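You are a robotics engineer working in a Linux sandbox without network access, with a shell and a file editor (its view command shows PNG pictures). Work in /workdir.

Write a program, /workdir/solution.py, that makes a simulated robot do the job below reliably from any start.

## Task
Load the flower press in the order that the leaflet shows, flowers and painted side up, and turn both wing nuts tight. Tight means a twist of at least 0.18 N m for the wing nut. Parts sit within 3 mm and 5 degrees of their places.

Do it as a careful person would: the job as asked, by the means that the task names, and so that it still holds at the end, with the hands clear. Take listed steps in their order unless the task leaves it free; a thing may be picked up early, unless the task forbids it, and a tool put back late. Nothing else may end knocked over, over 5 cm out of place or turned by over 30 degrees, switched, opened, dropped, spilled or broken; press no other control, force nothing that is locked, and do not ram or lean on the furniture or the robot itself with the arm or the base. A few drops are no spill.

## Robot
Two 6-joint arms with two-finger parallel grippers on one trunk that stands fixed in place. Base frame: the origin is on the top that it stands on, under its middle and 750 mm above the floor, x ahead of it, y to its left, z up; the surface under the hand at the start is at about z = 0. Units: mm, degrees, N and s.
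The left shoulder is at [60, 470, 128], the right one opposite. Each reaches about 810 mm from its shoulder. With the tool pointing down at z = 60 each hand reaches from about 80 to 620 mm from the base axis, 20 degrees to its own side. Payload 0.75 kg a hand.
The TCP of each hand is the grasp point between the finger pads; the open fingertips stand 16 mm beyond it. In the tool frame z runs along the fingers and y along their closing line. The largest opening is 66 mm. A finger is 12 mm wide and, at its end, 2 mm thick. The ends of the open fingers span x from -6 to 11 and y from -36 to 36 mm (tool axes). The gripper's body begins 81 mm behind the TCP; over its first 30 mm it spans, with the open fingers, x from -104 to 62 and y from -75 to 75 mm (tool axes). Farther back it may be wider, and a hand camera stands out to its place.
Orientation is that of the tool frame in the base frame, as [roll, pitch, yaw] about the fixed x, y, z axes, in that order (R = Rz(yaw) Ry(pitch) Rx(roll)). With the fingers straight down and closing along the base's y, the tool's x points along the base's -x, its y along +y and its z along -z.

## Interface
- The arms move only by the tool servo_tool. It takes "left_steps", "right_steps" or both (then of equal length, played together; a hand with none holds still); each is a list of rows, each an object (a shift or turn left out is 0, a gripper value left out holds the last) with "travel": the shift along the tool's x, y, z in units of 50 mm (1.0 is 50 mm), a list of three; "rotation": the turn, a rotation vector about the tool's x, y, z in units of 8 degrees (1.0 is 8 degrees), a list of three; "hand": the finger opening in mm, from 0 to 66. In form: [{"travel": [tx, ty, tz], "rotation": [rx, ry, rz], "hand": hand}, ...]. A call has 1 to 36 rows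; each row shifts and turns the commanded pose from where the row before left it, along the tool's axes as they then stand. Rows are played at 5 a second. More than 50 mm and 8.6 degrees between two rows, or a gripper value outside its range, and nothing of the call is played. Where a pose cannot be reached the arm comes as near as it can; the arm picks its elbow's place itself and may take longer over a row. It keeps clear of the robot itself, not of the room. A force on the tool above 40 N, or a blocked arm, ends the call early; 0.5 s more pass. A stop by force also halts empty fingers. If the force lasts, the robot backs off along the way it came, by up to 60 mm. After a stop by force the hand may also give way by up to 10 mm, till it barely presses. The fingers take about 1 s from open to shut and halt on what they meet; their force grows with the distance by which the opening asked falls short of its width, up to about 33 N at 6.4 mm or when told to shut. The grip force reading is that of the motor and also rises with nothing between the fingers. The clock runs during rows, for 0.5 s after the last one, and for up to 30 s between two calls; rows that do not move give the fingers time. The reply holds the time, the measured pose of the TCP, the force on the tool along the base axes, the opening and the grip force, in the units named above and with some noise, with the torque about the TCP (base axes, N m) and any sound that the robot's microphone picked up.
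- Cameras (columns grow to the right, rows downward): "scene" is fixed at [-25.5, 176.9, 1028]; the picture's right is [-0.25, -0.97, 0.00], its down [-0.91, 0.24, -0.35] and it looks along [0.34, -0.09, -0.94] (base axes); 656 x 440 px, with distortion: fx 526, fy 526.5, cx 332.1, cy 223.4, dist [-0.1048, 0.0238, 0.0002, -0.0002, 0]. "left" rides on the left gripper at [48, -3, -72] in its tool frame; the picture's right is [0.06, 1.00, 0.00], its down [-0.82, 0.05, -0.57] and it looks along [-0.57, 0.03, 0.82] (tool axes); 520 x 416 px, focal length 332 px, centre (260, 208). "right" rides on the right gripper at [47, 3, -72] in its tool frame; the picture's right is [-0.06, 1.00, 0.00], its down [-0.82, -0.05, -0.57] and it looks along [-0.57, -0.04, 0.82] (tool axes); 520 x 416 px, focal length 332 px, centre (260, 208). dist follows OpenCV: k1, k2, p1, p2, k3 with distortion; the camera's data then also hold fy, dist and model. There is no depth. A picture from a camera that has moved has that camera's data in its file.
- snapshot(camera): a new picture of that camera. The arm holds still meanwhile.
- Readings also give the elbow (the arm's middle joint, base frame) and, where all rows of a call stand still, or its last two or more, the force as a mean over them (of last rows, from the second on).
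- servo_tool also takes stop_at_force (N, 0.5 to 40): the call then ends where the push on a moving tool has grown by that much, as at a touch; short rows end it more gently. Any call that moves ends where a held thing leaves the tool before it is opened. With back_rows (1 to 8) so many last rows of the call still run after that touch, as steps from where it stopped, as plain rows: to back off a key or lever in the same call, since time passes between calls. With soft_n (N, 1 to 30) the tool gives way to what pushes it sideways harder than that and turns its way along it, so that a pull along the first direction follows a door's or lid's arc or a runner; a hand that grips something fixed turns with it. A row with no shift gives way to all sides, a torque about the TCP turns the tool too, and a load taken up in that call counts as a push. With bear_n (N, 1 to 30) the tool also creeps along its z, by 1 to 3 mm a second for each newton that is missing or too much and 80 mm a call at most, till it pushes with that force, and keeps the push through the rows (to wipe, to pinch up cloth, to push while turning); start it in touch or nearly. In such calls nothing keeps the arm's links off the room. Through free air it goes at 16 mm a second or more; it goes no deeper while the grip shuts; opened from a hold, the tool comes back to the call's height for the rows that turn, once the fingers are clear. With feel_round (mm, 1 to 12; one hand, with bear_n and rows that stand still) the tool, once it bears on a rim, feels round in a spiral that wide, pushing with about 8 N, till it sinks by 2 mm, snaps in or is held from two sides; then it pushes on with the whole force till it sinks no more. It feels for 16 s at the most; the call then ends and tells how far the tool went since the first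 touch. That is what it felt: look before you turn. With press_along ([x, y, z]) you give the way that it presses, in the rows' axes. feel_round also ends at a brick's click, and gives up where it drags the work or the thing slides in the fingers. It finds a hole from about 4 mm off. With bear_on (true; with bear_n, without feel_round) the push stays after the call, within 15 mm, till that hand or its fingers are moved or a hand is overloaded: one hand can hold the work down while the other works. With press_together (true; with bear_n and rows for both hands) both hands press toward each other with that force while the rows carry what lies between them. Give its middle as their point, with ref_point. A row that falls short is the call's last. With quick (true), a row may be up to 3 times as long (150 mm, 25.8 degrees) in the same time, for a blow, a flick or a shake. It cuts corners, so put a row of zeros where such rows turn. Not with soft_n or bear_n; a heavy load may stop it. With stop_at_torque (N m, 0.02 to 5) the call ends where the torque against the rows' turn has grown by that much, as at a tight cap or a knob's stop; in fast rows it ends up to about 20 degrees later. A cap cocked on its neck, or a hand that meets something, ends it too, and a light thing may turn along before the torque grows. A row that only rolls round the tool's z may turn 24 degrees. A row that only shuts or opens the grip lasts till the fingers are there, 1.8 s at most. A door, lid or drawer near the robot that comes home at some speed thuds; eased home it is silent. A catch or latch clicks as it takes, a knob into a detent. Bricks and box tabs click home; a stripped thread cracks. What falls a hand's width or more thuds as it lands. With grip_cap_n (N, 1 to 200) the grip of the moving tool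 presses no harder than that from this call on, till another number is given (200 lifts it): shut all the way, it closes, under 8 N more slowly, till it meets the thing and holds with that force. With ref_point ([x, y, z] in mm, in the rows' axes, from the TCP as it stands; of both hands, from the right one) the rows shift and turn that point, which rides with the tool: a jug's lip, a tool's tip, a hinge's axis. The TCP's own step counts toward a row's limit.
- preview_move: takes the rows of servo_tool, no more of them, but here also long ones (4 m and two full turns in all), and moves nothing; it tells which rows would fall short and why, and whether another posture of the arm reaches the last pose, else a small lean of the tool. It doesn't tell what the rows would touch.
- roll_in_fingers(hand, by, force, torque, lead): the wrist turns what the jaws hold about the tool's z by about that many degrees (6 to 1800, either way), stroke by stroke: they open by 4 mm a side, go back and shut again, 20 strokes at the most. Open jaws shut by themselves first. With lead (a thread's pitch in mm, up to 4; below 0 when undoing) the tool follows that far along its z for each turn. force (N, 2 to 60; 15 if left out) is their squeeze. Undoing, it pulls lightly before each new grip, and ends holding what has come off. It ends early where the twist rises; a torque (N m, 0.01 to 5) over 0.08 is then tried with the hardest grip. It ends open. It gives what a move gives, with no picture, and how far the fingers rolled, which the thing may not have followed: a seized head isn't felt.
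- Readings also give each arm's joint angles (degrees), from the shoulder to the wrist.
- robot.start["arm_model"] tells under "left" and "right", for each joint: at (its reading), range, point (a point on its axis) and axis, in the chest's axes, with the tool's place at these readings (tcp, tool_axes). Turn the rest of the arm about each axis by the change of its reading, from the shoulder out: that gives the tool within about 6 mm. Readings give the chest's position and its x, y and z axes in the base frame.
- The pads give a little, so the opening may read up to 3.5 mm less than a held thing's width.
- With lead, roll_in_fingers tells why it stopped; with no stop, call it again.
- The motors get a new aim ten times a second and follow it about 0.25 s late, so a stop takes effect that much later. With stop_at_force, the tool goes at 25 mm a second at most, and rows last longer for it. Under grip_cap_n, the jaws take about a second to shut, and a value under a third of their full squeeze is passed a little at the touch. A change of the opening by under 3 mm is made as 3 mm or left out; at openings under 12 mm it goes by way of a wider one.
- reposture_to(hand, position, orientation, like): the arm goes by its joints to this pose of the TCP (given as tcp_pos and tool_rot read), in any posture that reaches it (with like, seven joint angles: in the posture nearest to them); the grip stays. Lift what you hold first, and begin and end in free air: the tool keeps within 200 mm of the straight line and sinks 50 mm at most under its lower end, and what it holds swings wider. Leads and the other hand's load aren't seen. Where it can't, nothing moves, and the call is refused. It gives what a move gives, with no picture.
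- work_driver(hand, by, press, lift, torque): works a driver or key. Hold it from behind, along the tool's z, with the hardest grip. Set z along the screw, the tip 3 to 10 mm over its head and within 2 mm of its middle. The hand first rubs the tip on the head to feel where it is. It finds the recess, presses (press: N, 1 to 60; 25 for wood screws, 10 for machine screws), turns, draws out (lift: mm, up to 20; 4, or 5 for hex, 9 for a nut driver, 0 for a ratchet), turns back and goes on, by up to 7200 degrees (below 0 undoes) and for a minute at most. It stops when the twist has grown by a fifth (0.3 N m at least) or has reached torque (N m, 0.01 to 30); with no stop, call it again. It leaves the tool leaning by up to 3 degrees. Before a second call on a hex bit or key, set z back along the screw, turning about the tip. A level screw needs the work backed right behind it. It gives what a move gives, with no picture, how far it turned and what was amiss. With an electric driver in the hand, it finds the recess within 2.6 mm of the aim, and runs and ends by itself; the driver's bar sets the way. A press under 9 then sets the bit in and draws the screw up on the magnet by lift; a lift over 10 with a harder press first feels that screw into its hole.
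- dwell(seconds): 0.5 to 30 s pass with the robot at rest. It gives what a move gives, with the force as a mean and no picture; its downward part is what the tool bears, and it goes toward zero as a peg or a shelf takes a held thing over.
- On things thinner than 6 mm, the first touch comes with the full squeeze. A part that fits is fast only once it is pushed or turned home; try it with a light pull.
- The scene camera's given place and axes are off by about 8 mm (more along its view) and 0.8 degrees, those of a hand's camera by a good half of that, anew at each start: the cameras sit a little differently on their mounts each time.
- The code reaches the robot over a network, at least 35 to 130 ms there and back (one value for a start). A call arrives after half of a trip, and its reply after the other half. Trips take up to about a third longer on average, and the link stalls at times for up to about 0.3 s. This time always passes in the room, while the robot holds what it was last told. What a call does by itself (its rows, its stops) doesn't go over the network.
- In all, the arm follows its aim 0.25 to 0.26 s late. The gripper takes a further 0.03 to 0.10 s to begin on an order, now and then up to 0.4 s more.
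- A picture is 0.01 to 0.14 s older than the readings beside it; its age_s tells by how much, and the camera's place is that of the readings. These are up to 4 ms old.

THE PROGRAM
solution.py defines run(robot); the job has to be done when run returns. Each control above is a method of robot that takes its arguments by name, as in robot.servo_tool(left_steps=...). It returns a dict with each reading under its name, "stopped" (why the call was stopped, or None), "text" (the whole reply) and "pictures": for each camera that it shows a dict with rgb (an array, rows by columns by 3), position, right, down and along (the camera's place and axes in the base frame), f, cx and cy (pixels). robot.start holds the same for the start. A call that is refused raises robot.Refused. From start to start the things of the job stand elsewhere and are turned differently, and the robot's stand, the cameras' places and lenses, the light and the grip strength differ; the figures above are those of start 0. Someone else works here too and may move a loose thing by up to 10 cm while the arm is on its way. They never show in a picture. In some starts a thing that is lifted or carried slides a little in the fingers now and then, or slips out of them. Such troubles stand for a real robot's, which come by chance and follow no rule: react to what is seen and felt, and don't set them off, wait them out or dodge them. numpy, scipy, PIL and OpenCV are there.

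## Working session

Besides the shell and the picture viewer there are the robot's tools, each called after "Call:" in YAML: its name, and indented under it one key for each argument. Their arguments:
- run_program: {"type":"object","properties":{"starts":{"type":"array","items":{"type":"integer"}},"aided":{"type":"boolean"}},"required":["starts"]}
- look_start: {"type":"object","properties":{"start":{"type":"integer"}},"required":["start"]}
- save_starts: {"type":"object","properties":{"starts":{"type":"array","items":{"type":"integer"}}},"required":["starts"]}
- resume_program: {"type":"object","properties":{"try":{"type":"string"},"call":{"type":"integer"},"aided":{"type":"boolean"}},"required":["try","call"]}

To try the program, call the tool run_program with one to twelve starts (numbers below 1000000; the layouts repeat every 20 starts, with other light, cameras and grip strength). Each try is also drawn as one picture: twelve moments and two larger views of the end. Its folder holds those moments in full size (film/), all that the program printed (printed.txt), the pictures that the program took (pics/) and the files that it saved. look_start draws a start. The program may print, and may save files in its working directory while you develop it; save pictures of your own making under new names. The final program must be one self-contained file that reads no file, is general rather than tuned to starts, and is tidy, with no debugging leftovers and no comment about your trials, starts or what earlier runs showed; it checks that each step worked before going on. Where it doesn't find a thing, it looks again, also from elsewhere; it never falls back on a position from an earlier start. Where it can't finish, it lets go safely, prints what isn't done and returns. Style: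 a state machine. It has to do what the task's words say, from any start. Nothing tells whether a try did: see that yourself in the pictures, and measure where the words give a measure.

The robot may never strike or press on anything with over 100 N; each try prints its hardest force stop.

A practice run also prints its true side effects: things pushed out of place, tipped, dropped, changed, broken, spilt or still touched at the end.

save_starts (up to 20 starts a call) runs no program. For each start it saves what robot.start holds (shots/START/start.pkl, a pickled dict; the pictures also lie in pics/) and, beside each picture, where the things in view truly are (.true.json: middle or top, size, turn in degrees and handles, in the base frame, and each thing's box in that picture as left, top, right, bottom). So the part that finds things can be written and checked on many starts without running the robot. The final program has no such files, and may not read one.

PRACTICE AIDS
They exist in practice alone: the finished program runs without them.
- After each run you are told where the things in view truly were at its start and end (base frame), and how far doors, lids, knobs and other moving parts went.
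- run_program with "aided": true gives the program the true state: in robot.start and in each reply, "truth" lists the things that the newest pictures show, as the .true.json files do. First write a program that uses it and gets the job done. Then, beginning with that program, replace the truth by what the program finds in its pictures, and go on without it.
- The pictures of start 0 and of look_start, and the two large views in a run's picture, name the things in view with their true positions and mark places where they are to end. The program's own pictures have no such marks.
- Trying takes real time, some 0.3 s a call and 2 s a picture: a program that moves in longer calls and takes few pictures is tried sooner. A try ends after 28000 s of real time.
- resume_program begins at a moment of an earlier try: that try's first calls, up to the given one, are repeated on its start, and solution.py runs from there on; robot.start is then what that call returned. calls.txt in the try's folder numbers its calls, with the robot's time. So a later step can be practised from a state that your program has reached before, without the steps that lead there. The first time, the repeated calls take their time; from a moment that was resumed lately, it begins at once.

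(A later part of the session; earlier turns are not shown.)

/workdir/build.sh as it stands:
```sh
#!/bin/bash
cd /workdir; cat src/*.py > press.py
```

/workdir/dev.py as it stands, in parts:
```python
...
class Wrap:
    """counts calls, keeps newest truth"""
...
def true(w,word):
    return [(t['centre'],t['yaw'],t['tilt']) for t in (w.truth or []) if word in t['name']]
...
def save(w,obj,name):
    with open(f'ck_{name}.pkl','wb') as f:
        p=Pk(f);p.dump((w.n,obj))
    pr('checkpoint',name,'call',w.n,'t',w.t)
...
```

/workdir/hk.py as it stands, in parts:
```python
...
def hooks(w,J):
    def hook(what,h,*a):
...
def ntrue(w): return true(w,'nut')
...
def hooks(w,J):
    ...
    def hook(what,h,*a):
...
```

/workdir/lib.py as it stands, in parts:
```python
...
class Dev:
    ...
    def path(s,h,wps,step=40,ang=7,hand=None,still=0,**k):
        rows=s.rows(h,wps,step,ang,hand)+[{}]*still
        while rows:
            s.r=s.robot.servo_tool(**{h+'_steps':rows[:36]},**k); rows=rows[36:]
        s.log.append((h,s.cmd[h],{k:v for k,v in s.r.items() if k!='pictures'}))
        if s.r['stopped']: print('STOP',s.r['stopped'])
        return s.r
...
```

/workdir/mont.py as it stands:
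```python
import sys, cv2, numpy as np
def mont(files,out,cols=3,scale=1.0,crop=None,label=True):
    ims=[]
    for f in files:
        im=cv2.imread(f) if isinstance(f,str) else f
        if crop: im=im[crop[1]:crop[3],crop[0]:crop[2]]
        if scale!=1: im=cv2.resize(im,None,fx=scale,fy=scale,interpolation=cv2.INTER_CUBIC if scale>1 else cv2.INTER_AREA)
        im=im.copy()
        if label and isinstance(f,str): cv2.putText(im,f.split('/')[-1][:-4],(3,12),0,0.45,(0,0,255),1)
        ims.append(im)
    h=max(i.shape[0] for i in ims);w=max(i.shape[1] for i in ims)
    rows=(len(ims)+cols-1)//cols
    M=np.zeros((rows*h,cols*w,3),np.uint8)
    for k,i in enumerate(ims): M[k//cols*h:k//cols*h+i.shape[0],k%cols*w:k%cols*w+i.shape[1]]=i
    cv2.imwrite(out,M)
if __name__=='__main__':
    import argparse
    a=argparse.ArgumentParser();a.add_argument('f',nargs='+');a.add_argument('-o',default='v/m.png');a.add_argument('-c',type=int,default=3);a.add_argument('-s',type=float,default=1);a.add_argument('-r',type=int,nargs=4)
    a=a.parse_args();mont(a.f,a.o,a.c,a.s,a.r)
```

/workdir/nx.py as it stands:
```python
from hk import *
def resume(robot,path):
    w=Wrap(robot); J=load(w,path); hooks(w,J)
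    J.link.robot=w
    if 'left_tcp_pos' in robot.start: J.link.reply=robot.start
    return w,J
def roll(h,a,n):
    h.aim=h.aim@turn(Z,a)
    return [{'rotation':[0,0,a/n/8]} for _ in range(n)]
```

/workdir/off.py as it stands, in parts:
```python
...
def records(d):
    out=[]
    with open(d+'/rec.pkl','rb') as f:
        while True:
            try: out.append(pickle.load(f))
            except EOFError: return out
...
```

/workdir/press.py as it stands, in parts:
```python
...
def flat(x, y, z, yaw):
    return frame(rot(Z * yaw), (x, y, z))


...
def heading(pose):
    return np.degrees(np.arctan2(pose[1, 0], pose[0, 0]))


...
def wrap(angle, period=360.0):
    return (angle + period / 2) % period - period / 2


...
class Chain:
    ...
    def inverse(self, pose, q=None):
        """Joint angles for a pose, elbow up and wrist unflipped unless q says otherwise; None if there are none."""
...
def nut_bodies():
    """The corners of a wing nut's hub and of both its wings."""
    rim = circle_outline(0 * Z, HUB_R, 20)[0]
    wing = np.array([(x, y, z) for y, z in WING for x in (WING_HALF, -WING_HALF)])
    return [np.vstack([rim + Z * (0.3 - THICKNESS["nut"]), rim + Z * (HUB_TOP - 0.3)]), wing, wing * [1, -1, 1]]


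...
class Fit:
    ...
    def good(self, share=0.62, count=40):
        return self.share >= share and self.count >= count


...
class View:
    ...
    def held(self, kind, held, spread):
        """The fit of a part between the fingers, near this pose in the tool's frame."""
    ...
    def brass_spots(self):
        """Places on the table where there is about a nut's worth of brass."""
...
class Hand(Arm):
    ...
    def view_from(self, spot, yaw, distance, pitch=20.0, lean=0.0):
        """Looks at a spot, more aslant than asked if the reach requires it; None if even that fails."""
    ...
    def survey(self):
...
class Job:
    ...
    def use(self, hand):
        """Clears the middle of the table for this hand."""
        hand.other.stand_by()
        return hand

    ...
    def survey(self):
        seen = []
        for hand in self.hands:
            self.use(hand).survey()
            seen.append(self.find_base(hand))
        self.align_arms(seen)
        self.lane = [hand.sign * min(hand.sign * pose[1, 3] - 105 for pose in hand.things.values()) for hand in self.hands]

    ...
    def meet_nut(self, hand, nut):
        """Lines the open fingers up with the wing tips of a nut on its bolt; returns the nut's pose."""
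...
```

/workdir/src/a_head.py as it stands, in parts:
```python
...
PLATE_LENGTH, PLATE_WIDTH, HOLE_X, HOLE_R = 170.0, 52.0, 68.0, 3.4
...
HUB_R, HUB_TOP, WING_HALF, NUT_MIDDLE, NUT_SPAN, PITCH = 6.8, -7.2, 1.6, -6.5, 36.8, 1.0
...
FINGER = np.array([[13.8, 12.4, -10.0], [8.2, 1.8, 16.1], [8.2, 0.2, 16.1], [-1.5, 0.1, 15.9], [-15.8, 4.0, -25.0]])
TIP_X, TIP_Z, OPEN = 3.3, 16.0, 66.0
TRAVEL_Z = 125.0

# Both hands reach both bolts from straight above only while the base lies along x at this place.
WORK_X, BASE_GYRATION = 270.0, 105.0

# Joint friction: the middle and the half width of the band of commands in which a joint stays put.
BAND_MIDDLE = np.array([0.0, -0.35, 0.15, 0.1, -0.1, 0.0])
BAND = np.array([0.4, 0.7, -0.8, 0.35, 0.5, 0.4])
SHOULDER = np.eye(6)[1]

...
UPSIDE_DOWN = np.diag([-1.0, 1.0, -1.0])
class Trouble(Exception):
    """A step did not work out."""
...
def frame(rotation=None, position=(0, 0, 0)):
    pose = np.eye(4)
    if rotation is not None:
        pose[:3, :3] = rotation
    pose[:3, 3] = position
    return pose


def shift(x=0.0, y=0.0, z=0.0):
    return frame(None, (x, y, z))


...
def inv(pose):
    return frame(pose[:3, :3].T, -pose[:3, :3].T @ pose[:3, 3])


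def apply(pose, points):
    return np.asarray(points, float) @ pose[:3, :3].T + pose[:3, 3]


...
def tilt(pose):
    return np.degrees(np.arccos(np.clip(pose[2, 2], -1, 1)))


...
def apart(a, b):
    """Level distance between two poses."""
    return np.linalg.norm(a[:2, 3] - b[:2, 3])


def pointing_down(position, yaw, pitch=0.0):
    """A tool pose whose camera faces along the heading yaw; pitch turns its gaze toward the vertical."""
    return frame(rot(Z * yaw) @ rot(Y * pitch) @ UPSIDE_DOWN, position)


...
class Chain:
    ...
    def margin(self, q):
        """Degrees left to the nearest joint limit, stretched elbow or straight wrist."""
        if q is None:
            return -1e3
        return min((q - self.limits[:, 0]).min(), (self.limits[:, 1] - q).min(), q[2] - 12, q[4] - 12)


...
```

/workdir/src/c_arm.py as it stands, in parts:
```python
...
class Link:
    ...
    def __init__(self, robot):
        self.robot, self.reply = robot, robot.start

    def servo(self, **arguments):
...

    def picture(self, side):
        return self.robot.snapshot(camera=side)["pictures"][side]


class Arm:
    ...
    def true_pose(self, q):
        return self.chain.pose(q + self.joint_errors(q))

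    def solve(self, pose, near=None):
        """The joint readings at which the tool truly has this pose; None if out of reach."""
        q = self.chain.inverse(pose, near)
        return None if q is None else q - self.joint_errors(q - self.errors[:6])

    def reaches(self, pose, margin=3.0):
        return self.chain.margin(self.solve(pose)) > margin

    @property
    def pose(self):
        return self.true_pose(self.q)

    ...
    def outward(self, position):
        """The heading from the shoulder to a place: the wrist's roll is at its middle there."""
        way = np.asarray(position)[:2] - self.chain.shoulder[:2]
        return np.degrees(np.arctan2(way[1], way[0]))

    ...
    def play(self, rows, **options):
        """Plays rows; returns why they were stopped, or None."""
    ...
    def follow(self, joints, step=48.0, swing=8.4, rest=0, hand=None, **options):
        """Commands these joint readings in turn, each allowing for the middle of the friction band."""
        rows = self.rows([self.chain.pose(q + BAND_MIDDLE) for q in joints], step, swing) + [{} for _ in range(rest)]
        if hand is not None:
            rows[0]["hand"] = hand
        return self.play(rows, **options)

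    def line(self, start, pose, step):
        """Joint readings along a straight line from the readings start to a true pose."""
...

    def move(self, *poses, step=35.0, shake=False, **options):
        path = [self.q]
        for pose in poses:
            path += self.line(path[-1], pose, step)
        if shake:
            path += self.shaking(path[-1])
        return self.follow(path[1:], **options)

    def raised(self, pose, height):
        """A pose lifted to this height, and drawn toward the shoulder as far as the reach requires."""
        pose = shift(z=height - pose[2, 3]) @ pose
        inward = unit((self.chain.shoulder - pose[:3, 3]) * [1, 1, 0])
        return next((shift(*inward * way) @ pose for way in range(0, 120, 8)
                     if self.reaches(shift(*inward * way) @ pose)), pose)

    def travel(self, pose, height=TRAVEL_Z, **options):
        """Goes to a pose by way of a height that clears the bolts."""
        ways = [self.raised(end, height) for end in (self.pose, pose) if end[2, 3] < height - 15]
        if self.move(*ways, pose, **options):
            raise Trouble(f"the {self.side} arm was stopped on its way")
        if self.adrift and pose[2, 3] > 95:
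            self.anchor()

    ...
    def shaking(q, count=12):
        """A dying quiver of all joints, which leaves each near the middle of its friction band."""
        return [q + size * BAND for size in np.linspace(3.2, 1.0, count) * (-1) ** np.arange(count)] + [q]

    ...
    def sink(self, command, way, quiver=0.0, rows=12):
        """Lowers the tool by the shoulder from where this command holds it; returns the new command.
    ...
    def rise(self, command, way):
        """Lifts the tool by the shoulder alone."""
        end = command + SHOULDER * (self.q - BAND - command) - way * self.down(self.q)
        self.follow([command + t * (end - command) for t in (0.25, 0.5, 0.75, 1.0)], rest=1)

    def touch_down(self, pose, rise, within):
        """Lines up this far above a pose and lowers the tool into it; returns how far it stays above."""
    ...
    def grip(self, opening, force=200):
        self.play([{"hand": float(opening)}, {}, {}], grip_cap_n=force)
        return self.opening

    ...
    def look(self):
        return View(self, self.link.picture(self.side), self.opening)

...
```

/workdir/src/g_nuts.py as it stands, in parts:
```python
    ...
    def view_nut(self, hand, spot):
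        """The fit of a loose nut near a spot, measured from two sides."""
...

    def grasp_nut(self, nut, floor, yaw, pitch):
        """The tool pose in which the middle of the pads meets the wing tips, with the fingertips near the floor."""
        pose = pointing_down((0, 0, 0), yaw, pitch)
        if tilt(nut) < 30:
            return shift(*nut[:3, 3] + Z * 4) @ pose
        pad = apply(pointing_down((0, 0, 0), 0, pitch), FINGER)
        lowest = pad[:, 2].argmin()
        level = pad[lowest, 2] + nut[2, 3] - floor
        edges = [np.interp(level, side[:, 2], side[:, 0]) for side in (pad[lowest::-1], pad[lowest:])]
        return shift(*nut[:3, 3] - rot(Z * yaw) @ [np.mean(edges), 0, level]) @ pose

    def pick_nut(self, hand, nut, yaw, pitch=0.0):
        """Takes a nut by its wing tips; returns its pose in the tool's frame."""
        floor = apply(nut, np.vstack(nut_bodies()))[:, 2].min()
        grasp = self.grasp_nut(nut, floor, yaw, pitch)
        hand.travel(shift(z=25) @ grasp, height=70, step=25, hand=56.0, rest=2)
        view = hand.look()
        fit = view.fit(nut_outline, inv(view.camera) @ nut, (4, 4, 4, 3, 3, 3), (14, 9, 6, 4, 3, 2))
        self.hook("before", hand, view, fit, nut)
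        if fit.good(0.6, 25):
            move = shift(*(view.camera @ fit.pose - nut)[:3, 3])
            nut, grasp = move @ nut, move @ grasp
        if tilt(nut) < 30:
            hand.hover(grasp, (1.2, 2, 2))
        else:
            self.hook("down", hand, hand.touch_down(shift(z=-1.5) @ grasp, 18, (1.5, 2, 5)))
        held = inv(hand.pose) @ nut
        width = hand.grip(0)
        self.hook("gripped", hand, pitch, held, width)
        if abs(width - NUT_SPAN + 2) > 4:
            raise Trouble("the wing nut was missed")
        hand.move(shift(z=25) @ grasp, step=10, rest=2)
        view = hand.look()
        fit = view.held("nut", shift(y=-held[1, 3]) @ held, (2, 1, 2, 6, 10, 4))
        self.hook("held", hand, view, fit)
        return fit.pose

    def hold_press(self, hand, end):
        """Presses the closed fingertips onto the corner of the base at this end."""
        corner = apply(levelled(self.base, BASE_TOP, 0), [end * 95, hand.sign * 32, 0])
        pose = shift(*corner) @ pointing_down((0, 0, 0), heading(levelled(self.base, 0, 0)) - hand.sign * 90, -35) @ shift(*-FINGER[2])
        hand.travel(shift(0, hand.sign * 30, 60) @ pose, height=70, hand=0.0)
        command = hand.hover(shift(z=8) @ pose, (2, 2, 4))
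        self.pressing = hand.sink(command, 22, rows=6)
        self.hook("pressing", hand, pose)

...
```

Call:
resume_program:
  try: "027_start6"
  call: 359
  aided: true

```text
start 6: the program ran to its end; ended at 834 s after 37 calls; force stops 0; side effects: press base is still touched; picture: runs/029_start6/film.png
truly, at the start (base frame, mm): flower press base middle [274.0, 21.0, 41.0], turned -9.0 degrees; corrugated card middle [221.0, 338.0, 16.0], turned -90.0 degrees; lavender blotter middle [390.0, -215.0, 16.0], turned -93.0 degrees; corrugated card middle [295.0, 335.0, 16.0], turned -91.0 degrees; fern blotter middle [241.0, -211.0, 16.0], turned -92.0 degrees; corrugated card middle [371.0, 333.0, 16.0], turned -92.0 degrees; daisy blotter middle [315.0, -213.0, 16.0], turned -91.0 degrees; corrugated card middle [445.0, 331.0, 16.0], turned -93.0 degrees; painted top board middle [464.0, -217.0, 19.0], turned -92.0 degrees; bobbin spacer middle [336.0, 476.0, 12.0], turned 67.0 degrees; washer middle [239.0, -341.0, 15.0], turned -92.0 degrees; bobbin spacer middle [379.0, 490.0, 12.0], turned 179.0 degrees; washer middle [294.0, -342.0, 15.0], turned -92.0 degrees; wing nut middle [369.0, -342.0, 15.0], turned -12.0 degrees; wing nut middle [556.0, -272.0, 6.0], turned -34.0 degrees; blotter tray middle [352.0, -249.0, 9.0], turned -92.0 degrees
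truly, at the end (base frame, mm): flower press base middle [277.0, 10.0, 41.0], turned -4.0 degrees; corrugated card middle [277.0, 9.0, 18.0], turned -3.0 degrees; lavender blotter middle [277.0, 11.0, 22.0], turned 176.0 degrees; corrugated card middle [277.0, 9.0, 26.0], turned -4.0 degrees; fern blotter middle [277.0, 10.0, 30.0], turned 176.0 degrees; corrugated card middle [277.0, 10.0, 34.0], turned -4.0 degrees; daisy blotter middle [277.0, 10.0, 38.0], turned 176.0 degrees; corrugated card middle [277.0, 9.0, 42.0], turned -4.0 degrees; painted top board middle [276.0, 10.0, 49.0], turned 175.0 degrees; washer middle [209.0, 15.0, 68.0], turned 152.0 degrees; bobbin spacer middle [209.0, 15.0, 60.0], turned -104.0 degrees; washer middle [344.0, 6.0, 68.0], turned 153.0 degrees; wing nut middle [209.0, 14.0, 80.0], turned -133.0 degrees; wing nut middle [556.0, -272.0, 6.0], turned -34.0 degrees; press leaflet middle [627.0, 52.0, 133.0], turned -90.0 degrees; blotter tray middle [353.0, -248.0, 9.0], turned -92.0 degrees
```

```bash
cd /workdir && d=$(ls -d runs/* | tail -1); cat $d/out.txt
```

```text
nut 731 [206.69  12.12  90.76  88.16   0.62  -0.19] 0.75 48.0 [([209.0, 13.0, 85.0], -92.0, 0), ([556.0, -272.0, 6.0], -34.0, 114)]
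 meet 749 q6 -104 [  0.53  -1.75  -1.65   1.61   0.7  179.74] 0.93 67.0 [207.59  12.99  91.74] [([209.0, 13.0, 85.0], -93.0, 0)] [([277.0, 10.0, 41.0], -3.0, 0)]
 meet 756 q6 -104 [ -0.27  -0.33   1.75   0.98   0.23 179.95] 0.94 68.0 [207.74  12.82  91.38] [([209.0, 13.0, 85.0], -93.0, 0)] [([277.0, 10.0, 41.0], -3.0, 0)]
     224 None 200
 meet 769 q6 -60 [  -0.83    0.37    4.48   -1.62    0.23 -177.13] 0.94 68.0 [207.64  12.74  90.74] [([209.0, 13.0, 84.0], 47.0, 0)] [([277.0, 10.0, 41.0], -3.0, 0)]
     407 None 294
 meet 775 q6 -59 [1.01 0.87 5.08 0.45 1.01 1.9 ] 0.92 66.0 [208.05  11.68  90.33] [([209.0, 12.0, 84.0], -135.0, 0)] [([277.0, 9.0, 41.0], -3.0, 0)]
     588 None 339
 meet 781 q6 -60 [0.84 0.82 6.29 0.63 1.   1.82] 0.9 65.0 [207.6   12.35  89.93] [([209.0, 13.0, 83.0], 46.0, 0)] [([277.0, 9.0, 41.0], -3.0, 0)]
     770 None 387
 meet 786 q6 -60 [ 0.37 -0.47  6.3   0.2   1.06  2.31] 0.92 66.0 [207.68  12.14  89.11] [([209.0, 13.0, 83.0], -134.0, 0)] [([277.0, 9.0, 41.0], -3.0, 0)]
     952 None 437
 meet 792 q6 -60 [ 0.21 -0.02  7.1   0.09  1.11  3.63] 0.93 67.0 [207.56  12.88  88.72] [([209.0, 13.0, 82.0], 47.0, 0)] [([277.0, 10.0, 41.0], -3.0, 0)]
     1136 None 494
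 meet 812 q6 -60 [   0.35   -1.38    0.1    -1.2    -0.28 -178.4 ] 0.87 62.0 [207.71  12.84  88.21] [([209.0, 13.0, 82.0], -135.0, 0)] [([277.0, 9.0, 41.0], -3.0, 0)]
     1317 None 652
 meet 817 q6 -60 [0.45 0.73 3.98 0.11 0.81 1.93] 0.86 63.0 [207.67  12.24  87.83] [([209.0, 13.0, 81.0], 45.0, 0)] [([277.0, 9.0, 41.0], -3.0, 0)]
     1499 None 694
 meet 823 q6 -60 [-0.02 -0.76  3.89 -0.11  0.98  0.56] 0.93 69.0 [207.41  13.69  87.32] [([209.0, 14.0, 81.0], -135.0, 0)] [([277.0, 10.0, 41.0], -4.0, 0)]
     1679 None 735
 meet 829 q6 -60 [ 0.98  0.43  4.72 -0.12  1.28  1.17] 0.86 63.0 [207.33  13.68  86.98] [([209.0, 14.0, 80.0], 45.0, 0)] [([277.0, 10.0, 41.0], -4.0, 0)]
     1861 None 776
 meet 834 q6 -60 [-0.42 -0.17  4.7  -0.2   0.99  3.33] 0.92 67.0 [207.41  13.48  86.42] [([209.0, 14.0, 80.0], -133.0, 0)] [([277.0, 10.0, 41.0], -4.0, 0)]
checkpoint down call 396 t 834.2
real 776.7858407497406 3.270691263
```

```bash
cd /workdir && cat > solution.py <<'E'
import sys; sys.path.insert(0,'/workdir')
from nx import *
@guarded
def run(robot):
    t0=time.time()
    w,J=resume(robot,'/workdir/runs/029_start6/ck_down.pkl'); h=J.right; nut=J.nut
    err=wrap(heading(h.pose)-heading(nut),180); sweep=150-h.q[5]-err
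    st=h.play(h.roll(err)+[{'hand':0.}]+h.roll(sweep)+[{},{'hand':46.}]+h.roll(-180),stop_at_torque=0.25)
    nut=nut@flat(0,0,-sweep/360,-sweep); pr('turned',1861+sweep,st)
    nut=J.meet_nut(h,nut); J.nut=nut
    err=wrap(heading(h.pose)-heading(nut),180)
    h.play(h.roll(err)+[{'hand':0.}]+h.roll(80))
    save(w,J,'near'); q0=h.q[5]; c=0
    for i in range(40):
        a=6 if i==0 or tq<.1 else 2.5
        h.play(h.roll(a)); c+=a; r=J.link.reply; tq=r['right_wrist_torque'][2]*1
        pr(c,round(h.q[5]-q0,1),r['right_wrist_torque'],r['right_wrist_force'],r['right_gripper_width'],[l for l in r['text'].split('\n') if 'sound' in l or 'heard' in l])
        if tq>.1: h.look(); pr('   ',ntrue(w)[:1],true(w,'base'))
        if tq>1.0 or r['right_gripper_width']<25: break
    h.grip(46); h.look(); pr('open',h.q[5]-q0,ntrue(w)[:1],true(w,'base'))
    pr('real',time.time()-t0,time.process_time())
E
```

```text
(no output)
```

Call:
resume_program:
  try: "029_start6"
  call: 396
  aided: true

```text
start 6: the program ran to its end; ended at 867 s after 47 calls; force stops 0; side effects: press base is still touched; picture: runs/030_start6/film.png
truly, at the start (base frame, mm): flower press base middle [274.0, 21.0, 41.0], turned -9.0 degrees; corrugated card middle [221.0, 338.0, 16.0], turned -90.0 degrees; lavender blotter middle [390.0, -215.0, 16.0], turned -93.0 degrees; corrugated card middle [295.0, 335.0, 16.0], turned -91.0 degrees; fern blotter middle [241.0, -211.0, 16.0], turned -92.0 degrees; corrugated card middle [371.0, 333.0, 16.0], turned -92.0 degrees; daisy blotter middle [315.0, -213.0, 16.0], turned -91.0 degrees; corrugated card middle [445.0, 331.0, 16.0], turned -93.0 degrees; painted top board middle [464.0, -217.0, 19.0], turned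 -92.0 degrees; bobbin spacer middle [336.0, 476.0, 12.0], turned 67.0 degrees; washer middle [239.0, -341.0, 15.0], turned -92.0 degrees; bobbin spacer middle [379.0, 490.0, 12.0], turned 179.0 degrees; washer middle [294.0, -342.0, 15.0], turned -92.0 degrees; wing nut middle [369.0, -342.0, 15.0], turned -12.0 degrees; wing nut middle [556.0, -272.0, 6.0], turned -34.0 degrees; blotter tray middle [352.0, -249.0, 9.0], turned -92.0 degrees
truly, at the end (base frame, mm): flower press base middle [279.0, 1.0, 41.0], turned 2.0 degrees; corrugated card middle [279.0, 0.0, 18.0], turned 2.0 degrees; lavender blotter middle [279.0, 2.0, 22.0], turned -179.0 degrees; corrugated card middle [279.0, 0.0, 26.0], turned 2.0 degrees; fern blotter middle [279.0, 1.0, 30.0], turned -178.0 degrees; corrugated card middle [279.0, 1.0, 34.0], turned 1.0 degrees; daisy blotter middle [279.0, 1.0, 38.0], turned -179.0 degrees; corrugated card middle [279.0, 0.0, 42.0], turned 1.0 degrees; painted top board middle [278.0, 1.0, 49.0], turned -179.0 degrees; bobbin spacer middle [346.0, 2.0, 60.0], turned 68.0 degrees; washer middle [211.0, -1.0, 68.0], turned 155.0 degrees; bobbin spacer middle [211.0, 0.0, 60.0], turned -99.0 degrees; washer middle [347.0, 3.0, 68.0], turned 158.0 degrees; wing nut middle [211.0, -1.0, 79.0], turned -95.0 degrees; wing nut middle [556.0, -272.0, 6.0], turned -34.0 degrees; press leaflet middle [627.0, 52.0, 133.0], turned -90.0 degrees
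```

```bash
cd /workdir && d=$(ls -d runs/* | tail -1); cat $d/out.txt
```

```text
turned 2074.374698124648 None
 meet 840 q6 -30 [1.42 0.63 6.42 0.41 1.28 2.63] 0.92 66.0 [207.32  12.25  85.99] [([209.0, 13.0, 79.0], 16.0, 0)] [([277.0, 9.0, 41.0], -3.0, 0)]
checkpoint near call 399 t 842.4
6 5.9 [-0.21, -0.22, 0.11] [2.1, 2.2, 0.1] 35.5 []
    [([209.0, 14.0, 79.0], -69.0, 0)] [([277.0, 10.0, 41.0], -4.0, 0)]
8.5 8.4 [-0.17, -0.25, 0.12] [0.8, 1.3, -0.6] 35.5 []
    [([209.0, 14.0, 79.0], -72.0, 0)] [([277.0, 10.0, 41.0], -4.0, 0)]
11.0 10.6 [-0.11, -0.22, 0.06] [0.8, -0.3, 0.2] 35.5 []
17.0 16.2 [-0.19, -0.19, 0.16] [0.4, 0.1, -0.1] 35.5 []
    [([209.0, 14.0, 79.0], -80.0, 0)] [([277.0, 10.0, 41.0], -4.0, 0)]
19.5 19.2 [-0.21, 0.04, 0.1] [1.4, 3.2, 0.5] 35.5 []
22.0 21.4 [-0.24, 0.07, 0.14] [1.4, 3.0, 0.7] 35.5 []
    [([209.0, 14.0, 79.0], -85.0, 0)] [([277.0, 10.0, 41.0], -4.0, 0)]
24.5 23.6 [-0.27, -0.14, 0.19] [0.7, 1.1, 0.0] 35.5 []
    [([209.0, 14.0, 79.0], -87.0, 0)] [([277.0, 10.0, 41.0], -4.0, 0)]
27.0 26.0 [-0.21, 0.09, 0.19] [1.4, 2.7, 0.4] 35.5 []
    [([209.0, 14.0, 79.0], -89.0, 0)] [([277.0, 10.0, 41.0], -4.0, 0)]
29.5 28.4 [-0.33, 0.12, 0.23] [1.6, 2.9, 2.0] 35.5 []
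    [([209.0, 14.0, 79.0], -92.0, 0)] [([277.0, 10.0, 41.0], -4.0, 0)]
32.0 30.8 [-0.34, 0.13, 0.21] [1.9, 3.7, 2.6] 35.5 []
    [([209.0, 14.0, 79.0], -94.0, 0)] [([277.0, 10.0, 41.0], -4.0, 0)]
34.5 33.0 [-0.24, -0.09, 0.27] [1.4, 1.0, 0.5] 35.5 []
    [([209.0, 14.0, 79.0], -96.0, 0)] [([277.0, 10.0, 41.0], -4.0, 0)]
37.0 35.7 [-0.32, 0.15, 0.26] [1.2, 7.2, 2.8] 35.5 []
    [([209.0, 14.0, 79.0], -99.0, 0)] [([277.0, 10.0, 41.0], -4.0, 0)]
39.5 37.6 [-0.23, -0.03, 0.3] [1.6, 1.4, 0.2] 35.5 []
    [([209.0, 14.0, 79.0], -101.0, 0)] [([277.0, 10.0, 41.0], -4.0, 0)]
42.0 40.4 [-0.28, 0.14, 0.31] [2.6, 3.7, 2.5] 35.5 []
    [([209.0, 14.0, 79.0], -103.0, 0)] [([277.0, 10.0, 41.0], -4.0, 0)]
44.5 42.7 [-0.24, -0.04, 0.36] [0.7, 2.1, -0.3] 35.5 []
    [([209.0, 15.0, 79.0], -105.0, 0)] [([277.0, 10.0, 41.0], -4.0, 0)]
47.0 45.4 [-0.2, 0.14, 0.29] [2.5, 4.3, -0.4] 35.5 []
    [([209.0, 15.0, 79.0], -105.0, 0)] [([277.0, 10.0, 41.0], -4.0, 0)]
49.5 47.8 [0.18, -0.16, 0.34] [-1.7, -5.5, -0.1] 35.4 []
    [([209.0, 15.0, 79.0], -105.0, 0)] [([277.0, 10.0, 41.0], -4.0, 0)]
52.0 50.6 [0.2, 0.03, 0.27] [-0.9, -2.0, -0.9] 35.4 []
    [([209.0, 15.0, 79.0], -106.0, 0)] [([277.0, 10.0, 41.0], -4.0, 0)]
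54.5 53.1 [0.22, -0.16, 0.24] [-0.2, -1.4, 0.0] 35.2 []
    [([209.0, 15.0, 79.0], -106.0, 0)] [([277.0, 10.0, 41.0], -4.0, 0)]
57.0 56.3 [-0.09, -0.04, 0.18] [0.6, 1.4, 0.0] 34.6 []
    [([209.0, 15.0, 79.0], -106.0, 0)] [([277.0, 10.0, 41.0], -4.0, 0)]
59.5 59.2 [0.18, 0.04, 0.11] [1.4, 3.1, -0.2] 34.2 []
    [([209.0, 15.0, 79.0], -106.0, 0)] [([277.0, 10.0, 41.0], -4.0, 0)]
62.0 63.2 [-0.08, 0.04, -0.23] [-1.5, 3.3, -0.1] 31.0 []
68.0 64.3 [0.13, 0.02, -0.08] [-1.1, -2.7, 0.0] 6.2 []
open 64.0108350200322 [([211.0, -1.0, 79.0], -95.0, 0)] [([279.0, 1.0, 41.0], 2.0, 0)]
real 291.5598907470703 2.149411155
```

```bash
cd /workdir
cat > solution.py <<'E'
import sys; sys.path.insert(0,'/workdir')
from nx import *
@guarded
def run(robot):
    t0=time.time()
    w,J=resume(robot,'/workdir/runs/030_start6/ck_near.pkl'); h=J.right; nut=J.nut@flat(0,0,0,-80)
    def rep(tag):
        r=J.link.reply; pr(tag,round(h.q[5],1),r['right_wrist_torque'],r['right_wrist_force'],r['right_gripper_width'],[l for l in r['text'].split('\n') if not l.startswith(('left','right','chest','time'))])
        return r['right_wrist_torque'][2]
    for depth,off in ((-6,0),(-11,0),(8,90)):
        h.grip(48)
        if off: h.play(h.roll(-off))
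        for _ in range(2):
            z=(inv(h.pose)@nut)[2,3]
            if z-depth>1: h.sink(h.chain.inverse(h.aim,h.q)-BAND_MIDDLE,z-depth,rows=3)
            elif depth-z>1: h.rise(h.chain.inverse(h.aim,h.q)-BAND_MIDDLE,depth-z)
        v=h.look(); f=v.held('nut',inv(h.pose)@nut,(2,2,1,1,1,8)); nut=h.pose@f.pose
        pr('depth',depth,rd(f.pose),round(f.share,2),ntrue(w)[:1],true(w,'base'))
        err=wrap(heading(h.pose)-heading(nut)-off,180)
        h.play(h.roll(err)+[{'hand':0.}]); q0=h.q[5]
        if depth==-6:
            h.play(h.roll(70,6),stop_at_torque=0.12); rep('stop')
        peak=0
        for i in range(20):
            h.play(h.roll(7)); tq=rep('  ')
            peak=max(peak,tq)
            if tq>.75 or tq<peak-.07: break
        h.look(); pr('  end',ntrue(w)[:1],true(w,'base'))
        if off: break
        h.play(h.roll(q0+10-h.q[5],10)); rep(' back')
        nut=nut@flat(0,0,0,q0-h.q[5])
    pr('real',time.time()-t0,time.process_time())
E
```

```text
(no output)
```

Call:
resume_program:
  try: "030_start6"
  call: 399
  aided: true

```text
start 6: the program ran to its end; ended at 893 s after 50 calls; force stops 0; side effects: press nut is still touched; picture: runs/031_start6/film.png
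truly, at the start (base frame, mm): flower press base middle [274.0, 21.0, 41.0], turned -9.0 degrees; corrugated card middle [221.0, 338.0, 16.0], turned -90.0 degrees; lavender blotter middle [390.0, -215.0, 16.0], turned -93.0 degrees; corrugated card middle [295.0, 335.0, 16.0], turned -91.0 degrees; fern blotter middle [241.0, -211.0, 16.0], turned -92.0 degrees; corrugated card middle [371.0, 333.0, 16.0], turned -92.0 degrees; daisy blotter middle [315.0, -213.0, 16.0], turned -91.0 degrees; corrugated card middle [445.0, 331.0, 16.0], turned -93.0 degrees; painted top board middle [464.0, -217.0, 19.0], turned -92.0 degrees; bobbin spacer middle [336.0, 476.0, 12.0], turned 67.0 degrees; washer middle [239.0, -341.0, 15.0], turned -92.0 degrees; bobbin spacer middle [379.0, 490.0, 12.0], turned 179.0 degrees; washer middle [294.0, -342.0, 15.0], turned -92.0 degrees; wing nut middle [369.0, -342.0, 15.0], turned -12.0 degrees; wing nut middle [556.0, -272.0, 6.0], turned -34.0 degrees; blotter tray middle [352.0, -249.0, 9.0], turned -92.0 degrees
truly, at the end (base frame, mm): flower press base middle [243.0, -45.0, 42.0], turned -63.0 degrees; corrugated card middle [242.0, -45.0, 19.0], turned -63.0 degrees; lavender blotter middle [244.0, -45.0, 23.0], turned 117.0 degrees; corrugated card middle [243.0, -45.0, 27.0], turned -63.0 degrees; fern blotter middle [243.0, -45.0, 31.0], turned 117.0 degrees; corrugated card middle [243.0, -45.0, 35.0], turned -63.0 degrees; daisy blotter middle [244.0, -46.0, 39.0], turned 117.0 degrees; corrugated card middle [242.0, -46.0, 43.0], turned -63.0 degrees; painted top board middle [243.0, -45.0, 50.0], turned 116.0 degrees; washer middle [213.0, 15.0, 70.0], turned 90.0 degrees; bobbin spacer middle [213.0, 16.0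, 62.0], turned -163.0 degrees; washer middle [273.0, -107.0, 68.0], turned 93.0 degrees; wing nut middle [212.0, 15.0, 81.0], turned -175.0 degrees; wing nut middle [556.0, -272.0, 6.0], turned -34.0 degrees; press leaflet middle [627.0, 52.0, 133.0], turned -90.0 degrees; blotter tray middle [343.0, -287.0, 9.0], turned -86.0 degrees
```

```bash
cd /workdir && d=$(ls -d runs/* | tail -1); cat $d/out.txt
```

```text
depth -6 [ 0.46 -0.93 -7.5   0.26  0.33 -0.6 ] 0.88 [([209.0, 14.0, 79.0], -63.0, 0)] [([277.0, 10.0, 41.0], -4.0, 0)]
stop 78.5 [-0.2, -0.07, -0.19] [-0.2, 4.5, 1.3] 31.0 ['stopped in row 6 (right hand): the torque grew by the amount asked; the commanded pose is now the measured one']
   82.3 [-0.01, 0.1, 0.28] [1.1, 2.6, 0.2] 31.0 []
   88.8 [0.07, 0.04, 0.36] [-0.5, -4.8, -0.1] 31.0 []
   95.4 [-0.08, 0.15, 0.36] [-0.4, 0.0, -0.2] 31.0 []
   103.8 [-0.07, 0.13, 0.19] [2.1, 3.3, 0.2] 31.0 []
  end [([211.0, 13.0, 79.0], -120.0, 0)] [([277.0, -1.0, 41.0], -12.0, 0)]
 back 59.4 [0.16, -0.05, -0.08] [0.8, 0.6, -0.1] 31.0 []
depth -11 [  0.43  -1.01 -11.42   1.     0.69  -1.45] 0.89 [([211.0, 13.0, 79.0], -76.0, 0)] [([279.0, 7.0, 41.0], -5.0, 0)]
   66.3 [0.06, 0.12, 0.09] [-2.3, -5.9, -0.1] 29.8 []
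   73.2 [0.28, 0.05, 0.15] [-0.5, -5.3, 1.7] 29.1 []
   80.1 [-0.06, 0.16, 0.2] [1.8, 4.9, 7.7] 28.8 []
   86.3 [0.34, -0.09, 0.25] [0.0, -3.5, 2.0] 28.8 []
   93.3 [0.36, 0.08, 0.3] [-1.3, -6.7, 2.3] 28.8 []
   99.5 [0.17, 0.14, 0.37] [1.1, -0.3, 5.9] 28.8 []
   106.6 [0.29, -0.01, 0.4] [-0.8, -3.5, 2.9] 28.6 []
   113.1 [-0.03, -0.04, 0.45] [1.8, 5.7, 4.9] 28.5 []
   120.8 [0.07, -0.01, 0.34] [-1.8, -3.8, 0.2] 28.5 []
  end [([204.0, 15.0, 80.0], -129.0, 2)] [([269.0, -7.0, 42.0], -18.0, 2)]
 back 73.0 [0.1, -0.09, -0.07] [-5.4, -8.7, 2.1] 28.5 []
depth 8 [  1.14   0.59   2.95   0.21   0.66 -87.06] 0.38 [([204.0, 16.0, 79.0], -82.0, 0)] [([268.0, -6.0, 41.0], -19.0, 0)]
   -13.6 [-0.19, 0.09, 0.0] [1.4, 7.2, 0.2] 12.2 []
   -7.1 [-0.15, 0.09, 0.08] [3.0, 15.3, 0.8] 11.8 []
   -0.3 [0.11, 0.05, 0.07] [0.8, 2.3, -0.1] 11.8 []
   6.8 [-0.12, 0.23, 0.11] [2.3, 9.6, 0.2] 11.8 []
   13.6 [0.06, 0.16, 0.1] [-0.3, 0.7, -0.2] 12.0 []
   20.4 [-0.16, -0.02, 0.2] [3.1, 12.0, 0.4] 12.0 []
   27.5 [0.12, 0.06, 0.13] [2.6, 8.1, -0.6] 12.0 []
   33.8 [0.04, 0.02, 0.17] [3.0, 8.8, 0.6] 12.0 []
   40.5 [0.08, 0.04, 0.27] [2.5, 7.2, -0.6] 12.2 []
   47.6 [0.09, 0.14, 0.3] [3.2, 8.0, 0.8] 12.2 []
   54.5 [0.05, 0.1, 0.29] [1.9, 6.6, 0.3] 12.2 []
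   61.5 [0.12, 0.05, 0.25] [2.2, 6.6, -4.1] 12.2 []
   68.6 [-0.03, 0.06, 0.28] [3.0, 8.2, -3.8] 12.2 []
   75.5 [0.03, 0.06, 0.24] [2.6, 7.6, -2.9] 12.2 []
   82.6 [-0.01, 0.06, 0.23] [3.7, 10.0, -2.6] 12.3 []
   89.8 [-0.04, 0.04, 0.18] [3.9, 12.6, -2.1] 12.2 []
  end [([212.0, 15.0, 81.0], -175.0, 1)] [([243.0, -45.0, 42.0], -63.0, 1)]
real 328.36277961730957 1.317279534
```

```bash
cd /workdir && python3 - <<'E'
from off import *
for d in ('028','029','031'):
    R=[r for n,k,r in records(f'runs/{d}_start6') if n=='servo_tool']
    print(d)
    for r in R[::max(1,len(R)//9)]: print('  ',r['time_s'],r['left_tcp_pos'],r['left_wrist_force'],r['left_wrist_torque'],r['right_wrist_torque'][2])
R=[r for n,k,r in records(f'runs/031_start6') if n=='servo_tool']
for r in R[3:12]: print('  ',r['time_s'],r['left_tcp_pos'],r['left_wrist_force'],r['right_tcp_pos'],r['right_wrist_torque'][2])
E
```

```text
028
   730.3 [369.2, 39.5, 29.1] [-7.2, 11.2, 20.9] [0.05, 0.31, -0.02] 0.05
   739.9 [369.5, 38.7, 29.0] [-5.8, 8.7, 19.7] [0.1, 0.27, -0.05] 0.03
   750.6 [370.2, 37.9, 29.0] [-4.6, 6.4, 19.7] [0.02, 0.13, -0.01] 0.01
   760.0 [370.2, 37.1, 29.1] [-2.9, 4.8, 20.8] [0.03, 0.16, -0.05] -0.03
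   769.6 [370.3, 36.5, 29.2] [-2.7, 3.6, 19.7] [0.02, 0.19, -0.05] 0.01
   778.2 [370.3, 36.2, 29.2] [-2.0, 3.8, 18.5] [-0.02, 0.12, -0.01] -0.01
   788.2 [370.3, 35.9, 29.2] [-2.9, 1.9, 18.8] [0.01, 0.1, 0.0] 0.06
   797.7 [370.2, 35.6, 29.2] [-1.4, 2.2, 18.6] [-0.03, 0.13, -0.01] -0.01
   808.7 [370.1, 35.1, 29.2] [-1.3, 1.6, 17.2] [0.04, 0.22, -0.09] 0.93
029
   730.8 [369.3, 39.7, 28.8] [-6.4, 10.7, 20.5] [0.04, 0.34, -0.02] -0.01
   738.6 [369.6, 38.7, 29.0] [-5.0, 7.3, 20.2] [0.05, 0.21, 0.01] -0.01
   745.5 [370.1, 37.6, 29.1] [-3.7, 7.3, 19.7] [0.0, 0.14, 0.02] 0.03
   752.8 [370.3, 37.1, 29.1] [-3.4, 5.0, 19.5] [0.01, 0.08, -0.02] -0.03
   762.1 [370.8, 36.7, 29.1] [-2.1, 4.3, 18.6] [0.03, 0.13, -0.02] -0.03
   769.2 [370.9, 36.5, 29.1] [-1.5, 3.4, 18.6] [0.02, 0.15, -0.03] -0.01
   780.7 [370.9, 36.1, 29.0] [-1.6, 2.3, 19.7] [0.01, 0.17, -0.05] -0.01
   792.0 [370.9, 35.8, 29.0] [-0.6, 2.9, 19.2] [-0.02, 0.17, 0.01] -0.02
   801.4 [370.9, 35.7, 29.0] [-0.8, 1.9, 17.2] [0.01, 0.15, -0.03] -0.03
   808.2 [370.7, 35.9, 29.2] [-0.6, 1.9, 17.9] [0.0, 0.13, -0.02] 0.03
   817.3 [370.7, 35.8, 29.2] [-0.3, 2.0, 17.7] [-0.02, 0.15, -0.05] 0.0
   828.7 [370.6, 35.6, 29.2] [-0.7, 0.5, 17.7] [0.0, 0.21, -0.03] 0.04
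031
   844.3 [370.5, 35.4, 28.9] [0.3, 1.4, 17.5] [-0.03, 0.18, -0.03] -0.01
   851.8 [370.4, 35.2, 29.2] [-0.2, -0.3, 2.6] [0.02, 0.03, -0.07] -0.19
   855.1 [370.5, 35.1, 29.3] [0.4, -0.7, 0.7] [0.06, 0.16, -0.11] 0.19
   861.4 [370.7, 35.1, 29.3] [-0.3, -0.5, 1.0] [0.02, 0.08, -0.08] 0.01
   864.9 [370.7, 35.1, 29.3] [0.1, 0.3, 1.4] [0.06, 0.09, -0.04] 0.25
   868.1 [370.7, 35.1, 29.2] [-0.2, 0.1, 0.3] [0.01, 0.06, -0.04] 0.45
   874.4 [370.8, 35.2, 29.1] [-0.2, 0.7, -0.2] [0.0, 0.05, 0.0] 0.0
   880.5 [370.8, 35.2, 29.0] [-0.2, -0.1, 0.2] [0.03, 0.05, 0.01] 0.0
   884.0 [370.8, 35.2, 28.9] [0.3, 1.2, 0.1] [0.01, 0.04, -0.01] 0.1
   887.3 [370.8, 35.3, 28.9] [-0.9, 0.3, 0.4] [0.0, 0.02, -0.02] 0.27
   890.7 [370.8, 35.3, 28.9] [0.3, -0.1, 0.1] [0.0, 0.02, -0.02] 0.28
   849.6 [370.5, 35.3, 28.9] [-0.4, 1.1, 17.6] [209.4, 12.5, 81.3] 0.06
   851.8 [370.4, 35.2, 29.2] [-0.2, -0.3, 2.6] [209.3, 12.6, 81.2] -0.19
   852.6 [370.4, 35.1, 29.2] [-0.4, -0.1, 2.2] [209.3, 12.6, 81.1] 0.28
   853.4 [370.4, 35.1, 29.3] [0.3, -0.6, 0.8] [209.3, 12.6, 81.1] 0.36
   854.3 [370.5, 35.1, 29.3] [-0.6, -0.2, 1.2] [209.3, 12.6, 81.0] 0.36
   855.1 [370.5, 35.1, 29.3] [0.4, -0.7, 0.7] [210.9, 11.8, 80.8] 0.19
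   856.9 [370.6, 35.2, 29.3] [0.2, -0.4, 0.6] [210.9, 11.2, 80.8] -0.08
   858.3 [370.7, 35.2, 29.3] [0.2, -0.9, 0.8] [210.8, 11.2, 80.8] 0.0
   859.7 [370.7, 35.2, 29.3] [0.4, 0.4, 0.7] [210.8, 11.4, 76.9] 0.01
```

```bash
cd /workdir
python3 - <<'E'
s=open('src/a_head.py').read()
s=s.replace('''TRAVEL_Z = 125.0
''','''TRAVEL_Z = 125.0
HAND_BOXES = [((-120, -26, -137), (-40, 26, -92)), ((-25, -78, -97), (25, 78, -71)), ((20, -15, -92), (62, 15, -69)),
              ((-30, -58, -72), (30, 58, -30)), ((-45, -45, -265), (45, 45, -97))]
HAND_POINTS = np.array([point for low, high in HAND_BOXES for point in itertools.product(*np.linspace(low, high, 3).T)])
LEAN_CAMERA_DOWN, LEAN_BRACKET_DOWN = 53.0, 43.0

# The leaflet is a standing tent card; its frame lies under its ridge, with y along the ridge.
LEAFLET_WIDTH, LEAFLET_DEPTH, LEAFLET_HEIGHT = 420.0, 193.0, 265.0
''')
s=s.replace('''WORK_X, BASE_GYRATION = 270.0, 105.0
''','''WORK_X, BASE_GYRATION = 270.0, 105.0
# Places on the bare table where the right hand has room to lean while it stands the wing nuts up.
PARKING = [(125.0, -175.0), (125.0, -265.0)]
''')
s=s.replace('''def pointing_down(''','''def along_wings(nut, near):
    """The yaw nearest to near at which the fingers close along a nut's wings."""
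    return near + wrap(np.degrees(np.arctan2(-nut[0, 1], nut[1, 1])) - near, 180)


def pointing_down(''')
open('src/a_head.py','w').write(s)

s=open('src/c_arm.py').read()
s=s.replace('''        self.robot, self.reply = robot, robot.start
''','''        self.robot, self.reply, self.leaflet = robot, robot.start, None
''')
s=s.replace('''    def picture(self, side):''','''    def clear(self, points, margin):
        """Whether all these points keep this far from the leaflet."""
        if self.leaflet is None:
            return True
        x, y, z = np.atleast_2d(apply(inv(self.leaflet), points)).T
        inside = (abs(y) < LEAFLET_WIDTH / 2 + margin) & (abs(x) < LEAFLET_DEPTH / 2 * (1 - z / LEAFLET_HEIGHT) + margin)
        return not inside.any()

    def picture(self, side):''')
s=s.replace('''        return self.chain.margin(self.solve(pose)) > margin
''','''        return self.link.clear(apply(pose, HAND_POINTS), 12) and self.chain.margin(self.solve(pose)) > margin
''')
s=s.replace('''    def move(self, *poses, step=35.0, shake=False, **options):
        path = [self.q]
        for pose in poses:
            path += self.line(path[-1], pose, step)
        if shake:
            path += self.shaking(path[-1])
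        return self.follow(path[1:], **options)
''','''    def path(self, poses, step):
        path = [self.q]
        for pose in poses:
            path += self.line(path[-1], pose, step)
        return path[1:]

    def move(self, *poses, step=35.0, **options):
        return self.follow(self.path(poses, step), **options)
''')
s=s.replace('''        """Goes to a pose by way of a height that clears the bolts."""
        ways = [self.raised(end, height) for end in (self.pose, pose) if end[2, 3] < height - 15]
''','''        """Goes to a pose by way of a height that clears the bolts, and round the leaflet."""
        ways = [self.raised(end, height) for end in (self.pose, pose) if end[2, 3] < height - 15]
        if not all(self.link.clear(apply(self.true_pose(q), HAND_POINTS), 10) for q in self.path(ways + [pose], 35)):
            start, end = (self.raised(end, max(height, end[2, 3])) for end in (self.pose, pose))
            ways = [start, *(shift(min(0, 410 - way[0, 3])) @ way for way in (start, end)), end]
''')
open('src/c_arm.py','w').write(s)

s=open('src/g_nuts.py').read()
a=s.index('    def hold_press')
s=s[:a]+'''    def search_nuts(self, hand, count):
        """The poses of this many loose nuts."""
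        nuts, tried = [], [apply(self.base, X * end * HOLE_X) for end in (1, -1)]
        for x, y in ((370, -420), (540, -400), (540, -260), (170, -230), (330, -130), (450, -560), (250, -520), (440, 0)):
            view = hand.view_from((x, y, 10), hand.outward((x, y)), 300, 10)
            for spot in view.brass_spots() if view else []:
                if (self.link.clear(spot, 0) and np.linalg.norm((spot - hand.chain.shoulder)[:2]) < 600
                        and all(np.linalg.norm((spot - other)[:2]) > 30 for other in tried)):
                    tried.append(spot)
                    fit = self.view_nut(hand, spot)
                    if fit.good(0.65, 50) and all(apart(fit.pose, nut) > 20 for nut in nuts):
                        nuts.append(fit.pose)
                    if len(nuts) == count:
                        return nuts
        raise Trouble("a wing nut is not to be seen")

    def set_nut_down(self, hand, held, spot):
        """Stands a held nut on the table if the hand can lean that far; else lays it ready for a leaning grasp."""
        axis = UPSIDE_DOWN @ held[:3, 2]
        lean = np.degrees(np.arctan2(axis[0], axis[2]))
        pitch = np.clip(-lean, -LEAN_CAMERA_DOWN, LEAN_BRACKET_DOWN)
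        if abs(lean + pitch) > 24:
            pitch = np.clip(np.sign(lean) * 90 - lean, -30, 30)
        pose = pointing_down((0, 0, 0), 180 * (lean > 0) if abs(lean + pitch) > 24 else 180 * (pitch > 0), pitch)
        tips = np.vstack([(FINGER + Y * NUT_SPAN / 2) * [1, s, 1] for s in (1, -1)])
        lowest = apply(pose, np.vstack([tips, apply(held, np.vstack(nut_bodies()))]))[:, 2].min()
        pose = shift(*(spot - apply(pose, held[:3, 3])[:2]), -1.5 - lowest) @ pose
        hand.travel(shift(z=25) @ pose, height=90)
        self.hook("setdown", hand, lean, pitch, hand.touch_down(pose, 14, (6, 6, 6)))
        hand.grip(56)
        hand.move(shift(z=30) @ pose, step=10)

    def take_nut(self, hand, nut):
        """Picks a nut up, leaning toward its wings if it lies ready for that; returns its pose in the tool's frame."""
        spot = nut[:3, 3]
        if nut[0, 2] < -0.75 and min(apart(nut, shift(*place)) for place in PARKING) < 35:
            return self.pick_nut(hand, nut, along_wings(nut, 0), -min(LEAN_CAMERA_DOWN, tilt(nut) - 38))
        yaws = [along_wings(nut, hand.outward(spot) + swing) for swing in (0, 75, -75)]
        for pitch, yaw in itertools.product((0, -8, 8, -16, 16), yaws):
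            grasp = self.grasp_nut(nut, yaw, pitch)
            if hand.reaches(grasp) and hand.reaches(shift(z=25) @ grasp):
                return self.pick_nut(hand, nut, yaw, pitch)
        raise Trouble("a wing nut lies out of reach")

    def stand_up(self, hand, nut, place):
        """Brings a nut to a place till it stands upright; returns its pose."""
        for _ in range(6):
            if tilt(nut) < 8:
                return nut
            self.set_nut_down(hand, self.take_nut(hand, nut), np.array(place))
            fit = self.view_nut(hand, np.r_[place, 8])
            if not fit.good(0.65, 50):
                break
            nut = fit.pose
        raise Trouble("a wing nut does not stand up")

'''+s[a:]
s=s.replace('def grasp_nut(self, nut, floor, yaw, pitch):','def grasp_nut(self, nut, yaw, pitch):')
s=s.replace('''        level = pad[lowest, 2] + nut[2, 3] - floor
''','''        level = pad[lowest, 2] + nut[2, 3] - apply(nut, np.vstack(nut_bodies()))[:, 2].min()
''')
s=s.replace('''        floor = apply(nut, np.vstack(nut_bodies()))[:, 2].min()
        grasp = self.grasp_nut(nut, floor, yaw, pitch)
''','''        grasp = self.grasp_nut(nut, yaw, pitch)
''')
open('src/g_nuts.py','w').write(s)
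E
./build.sh
cat >> nx.py <<'E'
import json
def true_leaflet(w):
    for t in w.truth or []:
        if 'leaflet' in t['name']: return flat(*t['centre'][:2],0,t['yaw']+90)
E
cat > solution.py <<'E'
import sys; sys.path.insert(0,'/workdir')
from nx import *
@guarded
def run(robot):
    t0=time.time()
    w=Wrap(robot); J=Job(w); hooks(w,J); h=J.use(J.right)
    h.survey(); vs=[]
    for pos,yaw,pitch in (((300,-40,200),0,-45),((300,-40,240),0,-30),((380,-40,170),0,-50),((330,-200,200),25,-45)):
        h.travel(pointing_down(pos,yaw,pitch),rest=2); vs.append(h.look())
        if true_leaflet(w) is not None: J.link.leaflet=true_leaflet(w)
    pickle.dump((J.link.leaflet,[(v.raw,v.camera,v.f,v.centre) for v in vs]),open('leaf.pkl','wb'))
    pr('leaflet',xyh(J.link.leaflet)); J.base=flat(300,0,14,0)
    nuts=J.search_nuts(h,2); J.nuts=nuts
    save(w,J,'found')
    for nut,place in zip(nuts,PARKING):
        try: J.stand_up(h,nut,place); pr('STANDS',round(w.t))
        except Trouble as e: pr('TROUBLE',e); h.grip(56)
    pr('real',time.time()-t0,time.process_time())
E
```

```text
(no output)
```

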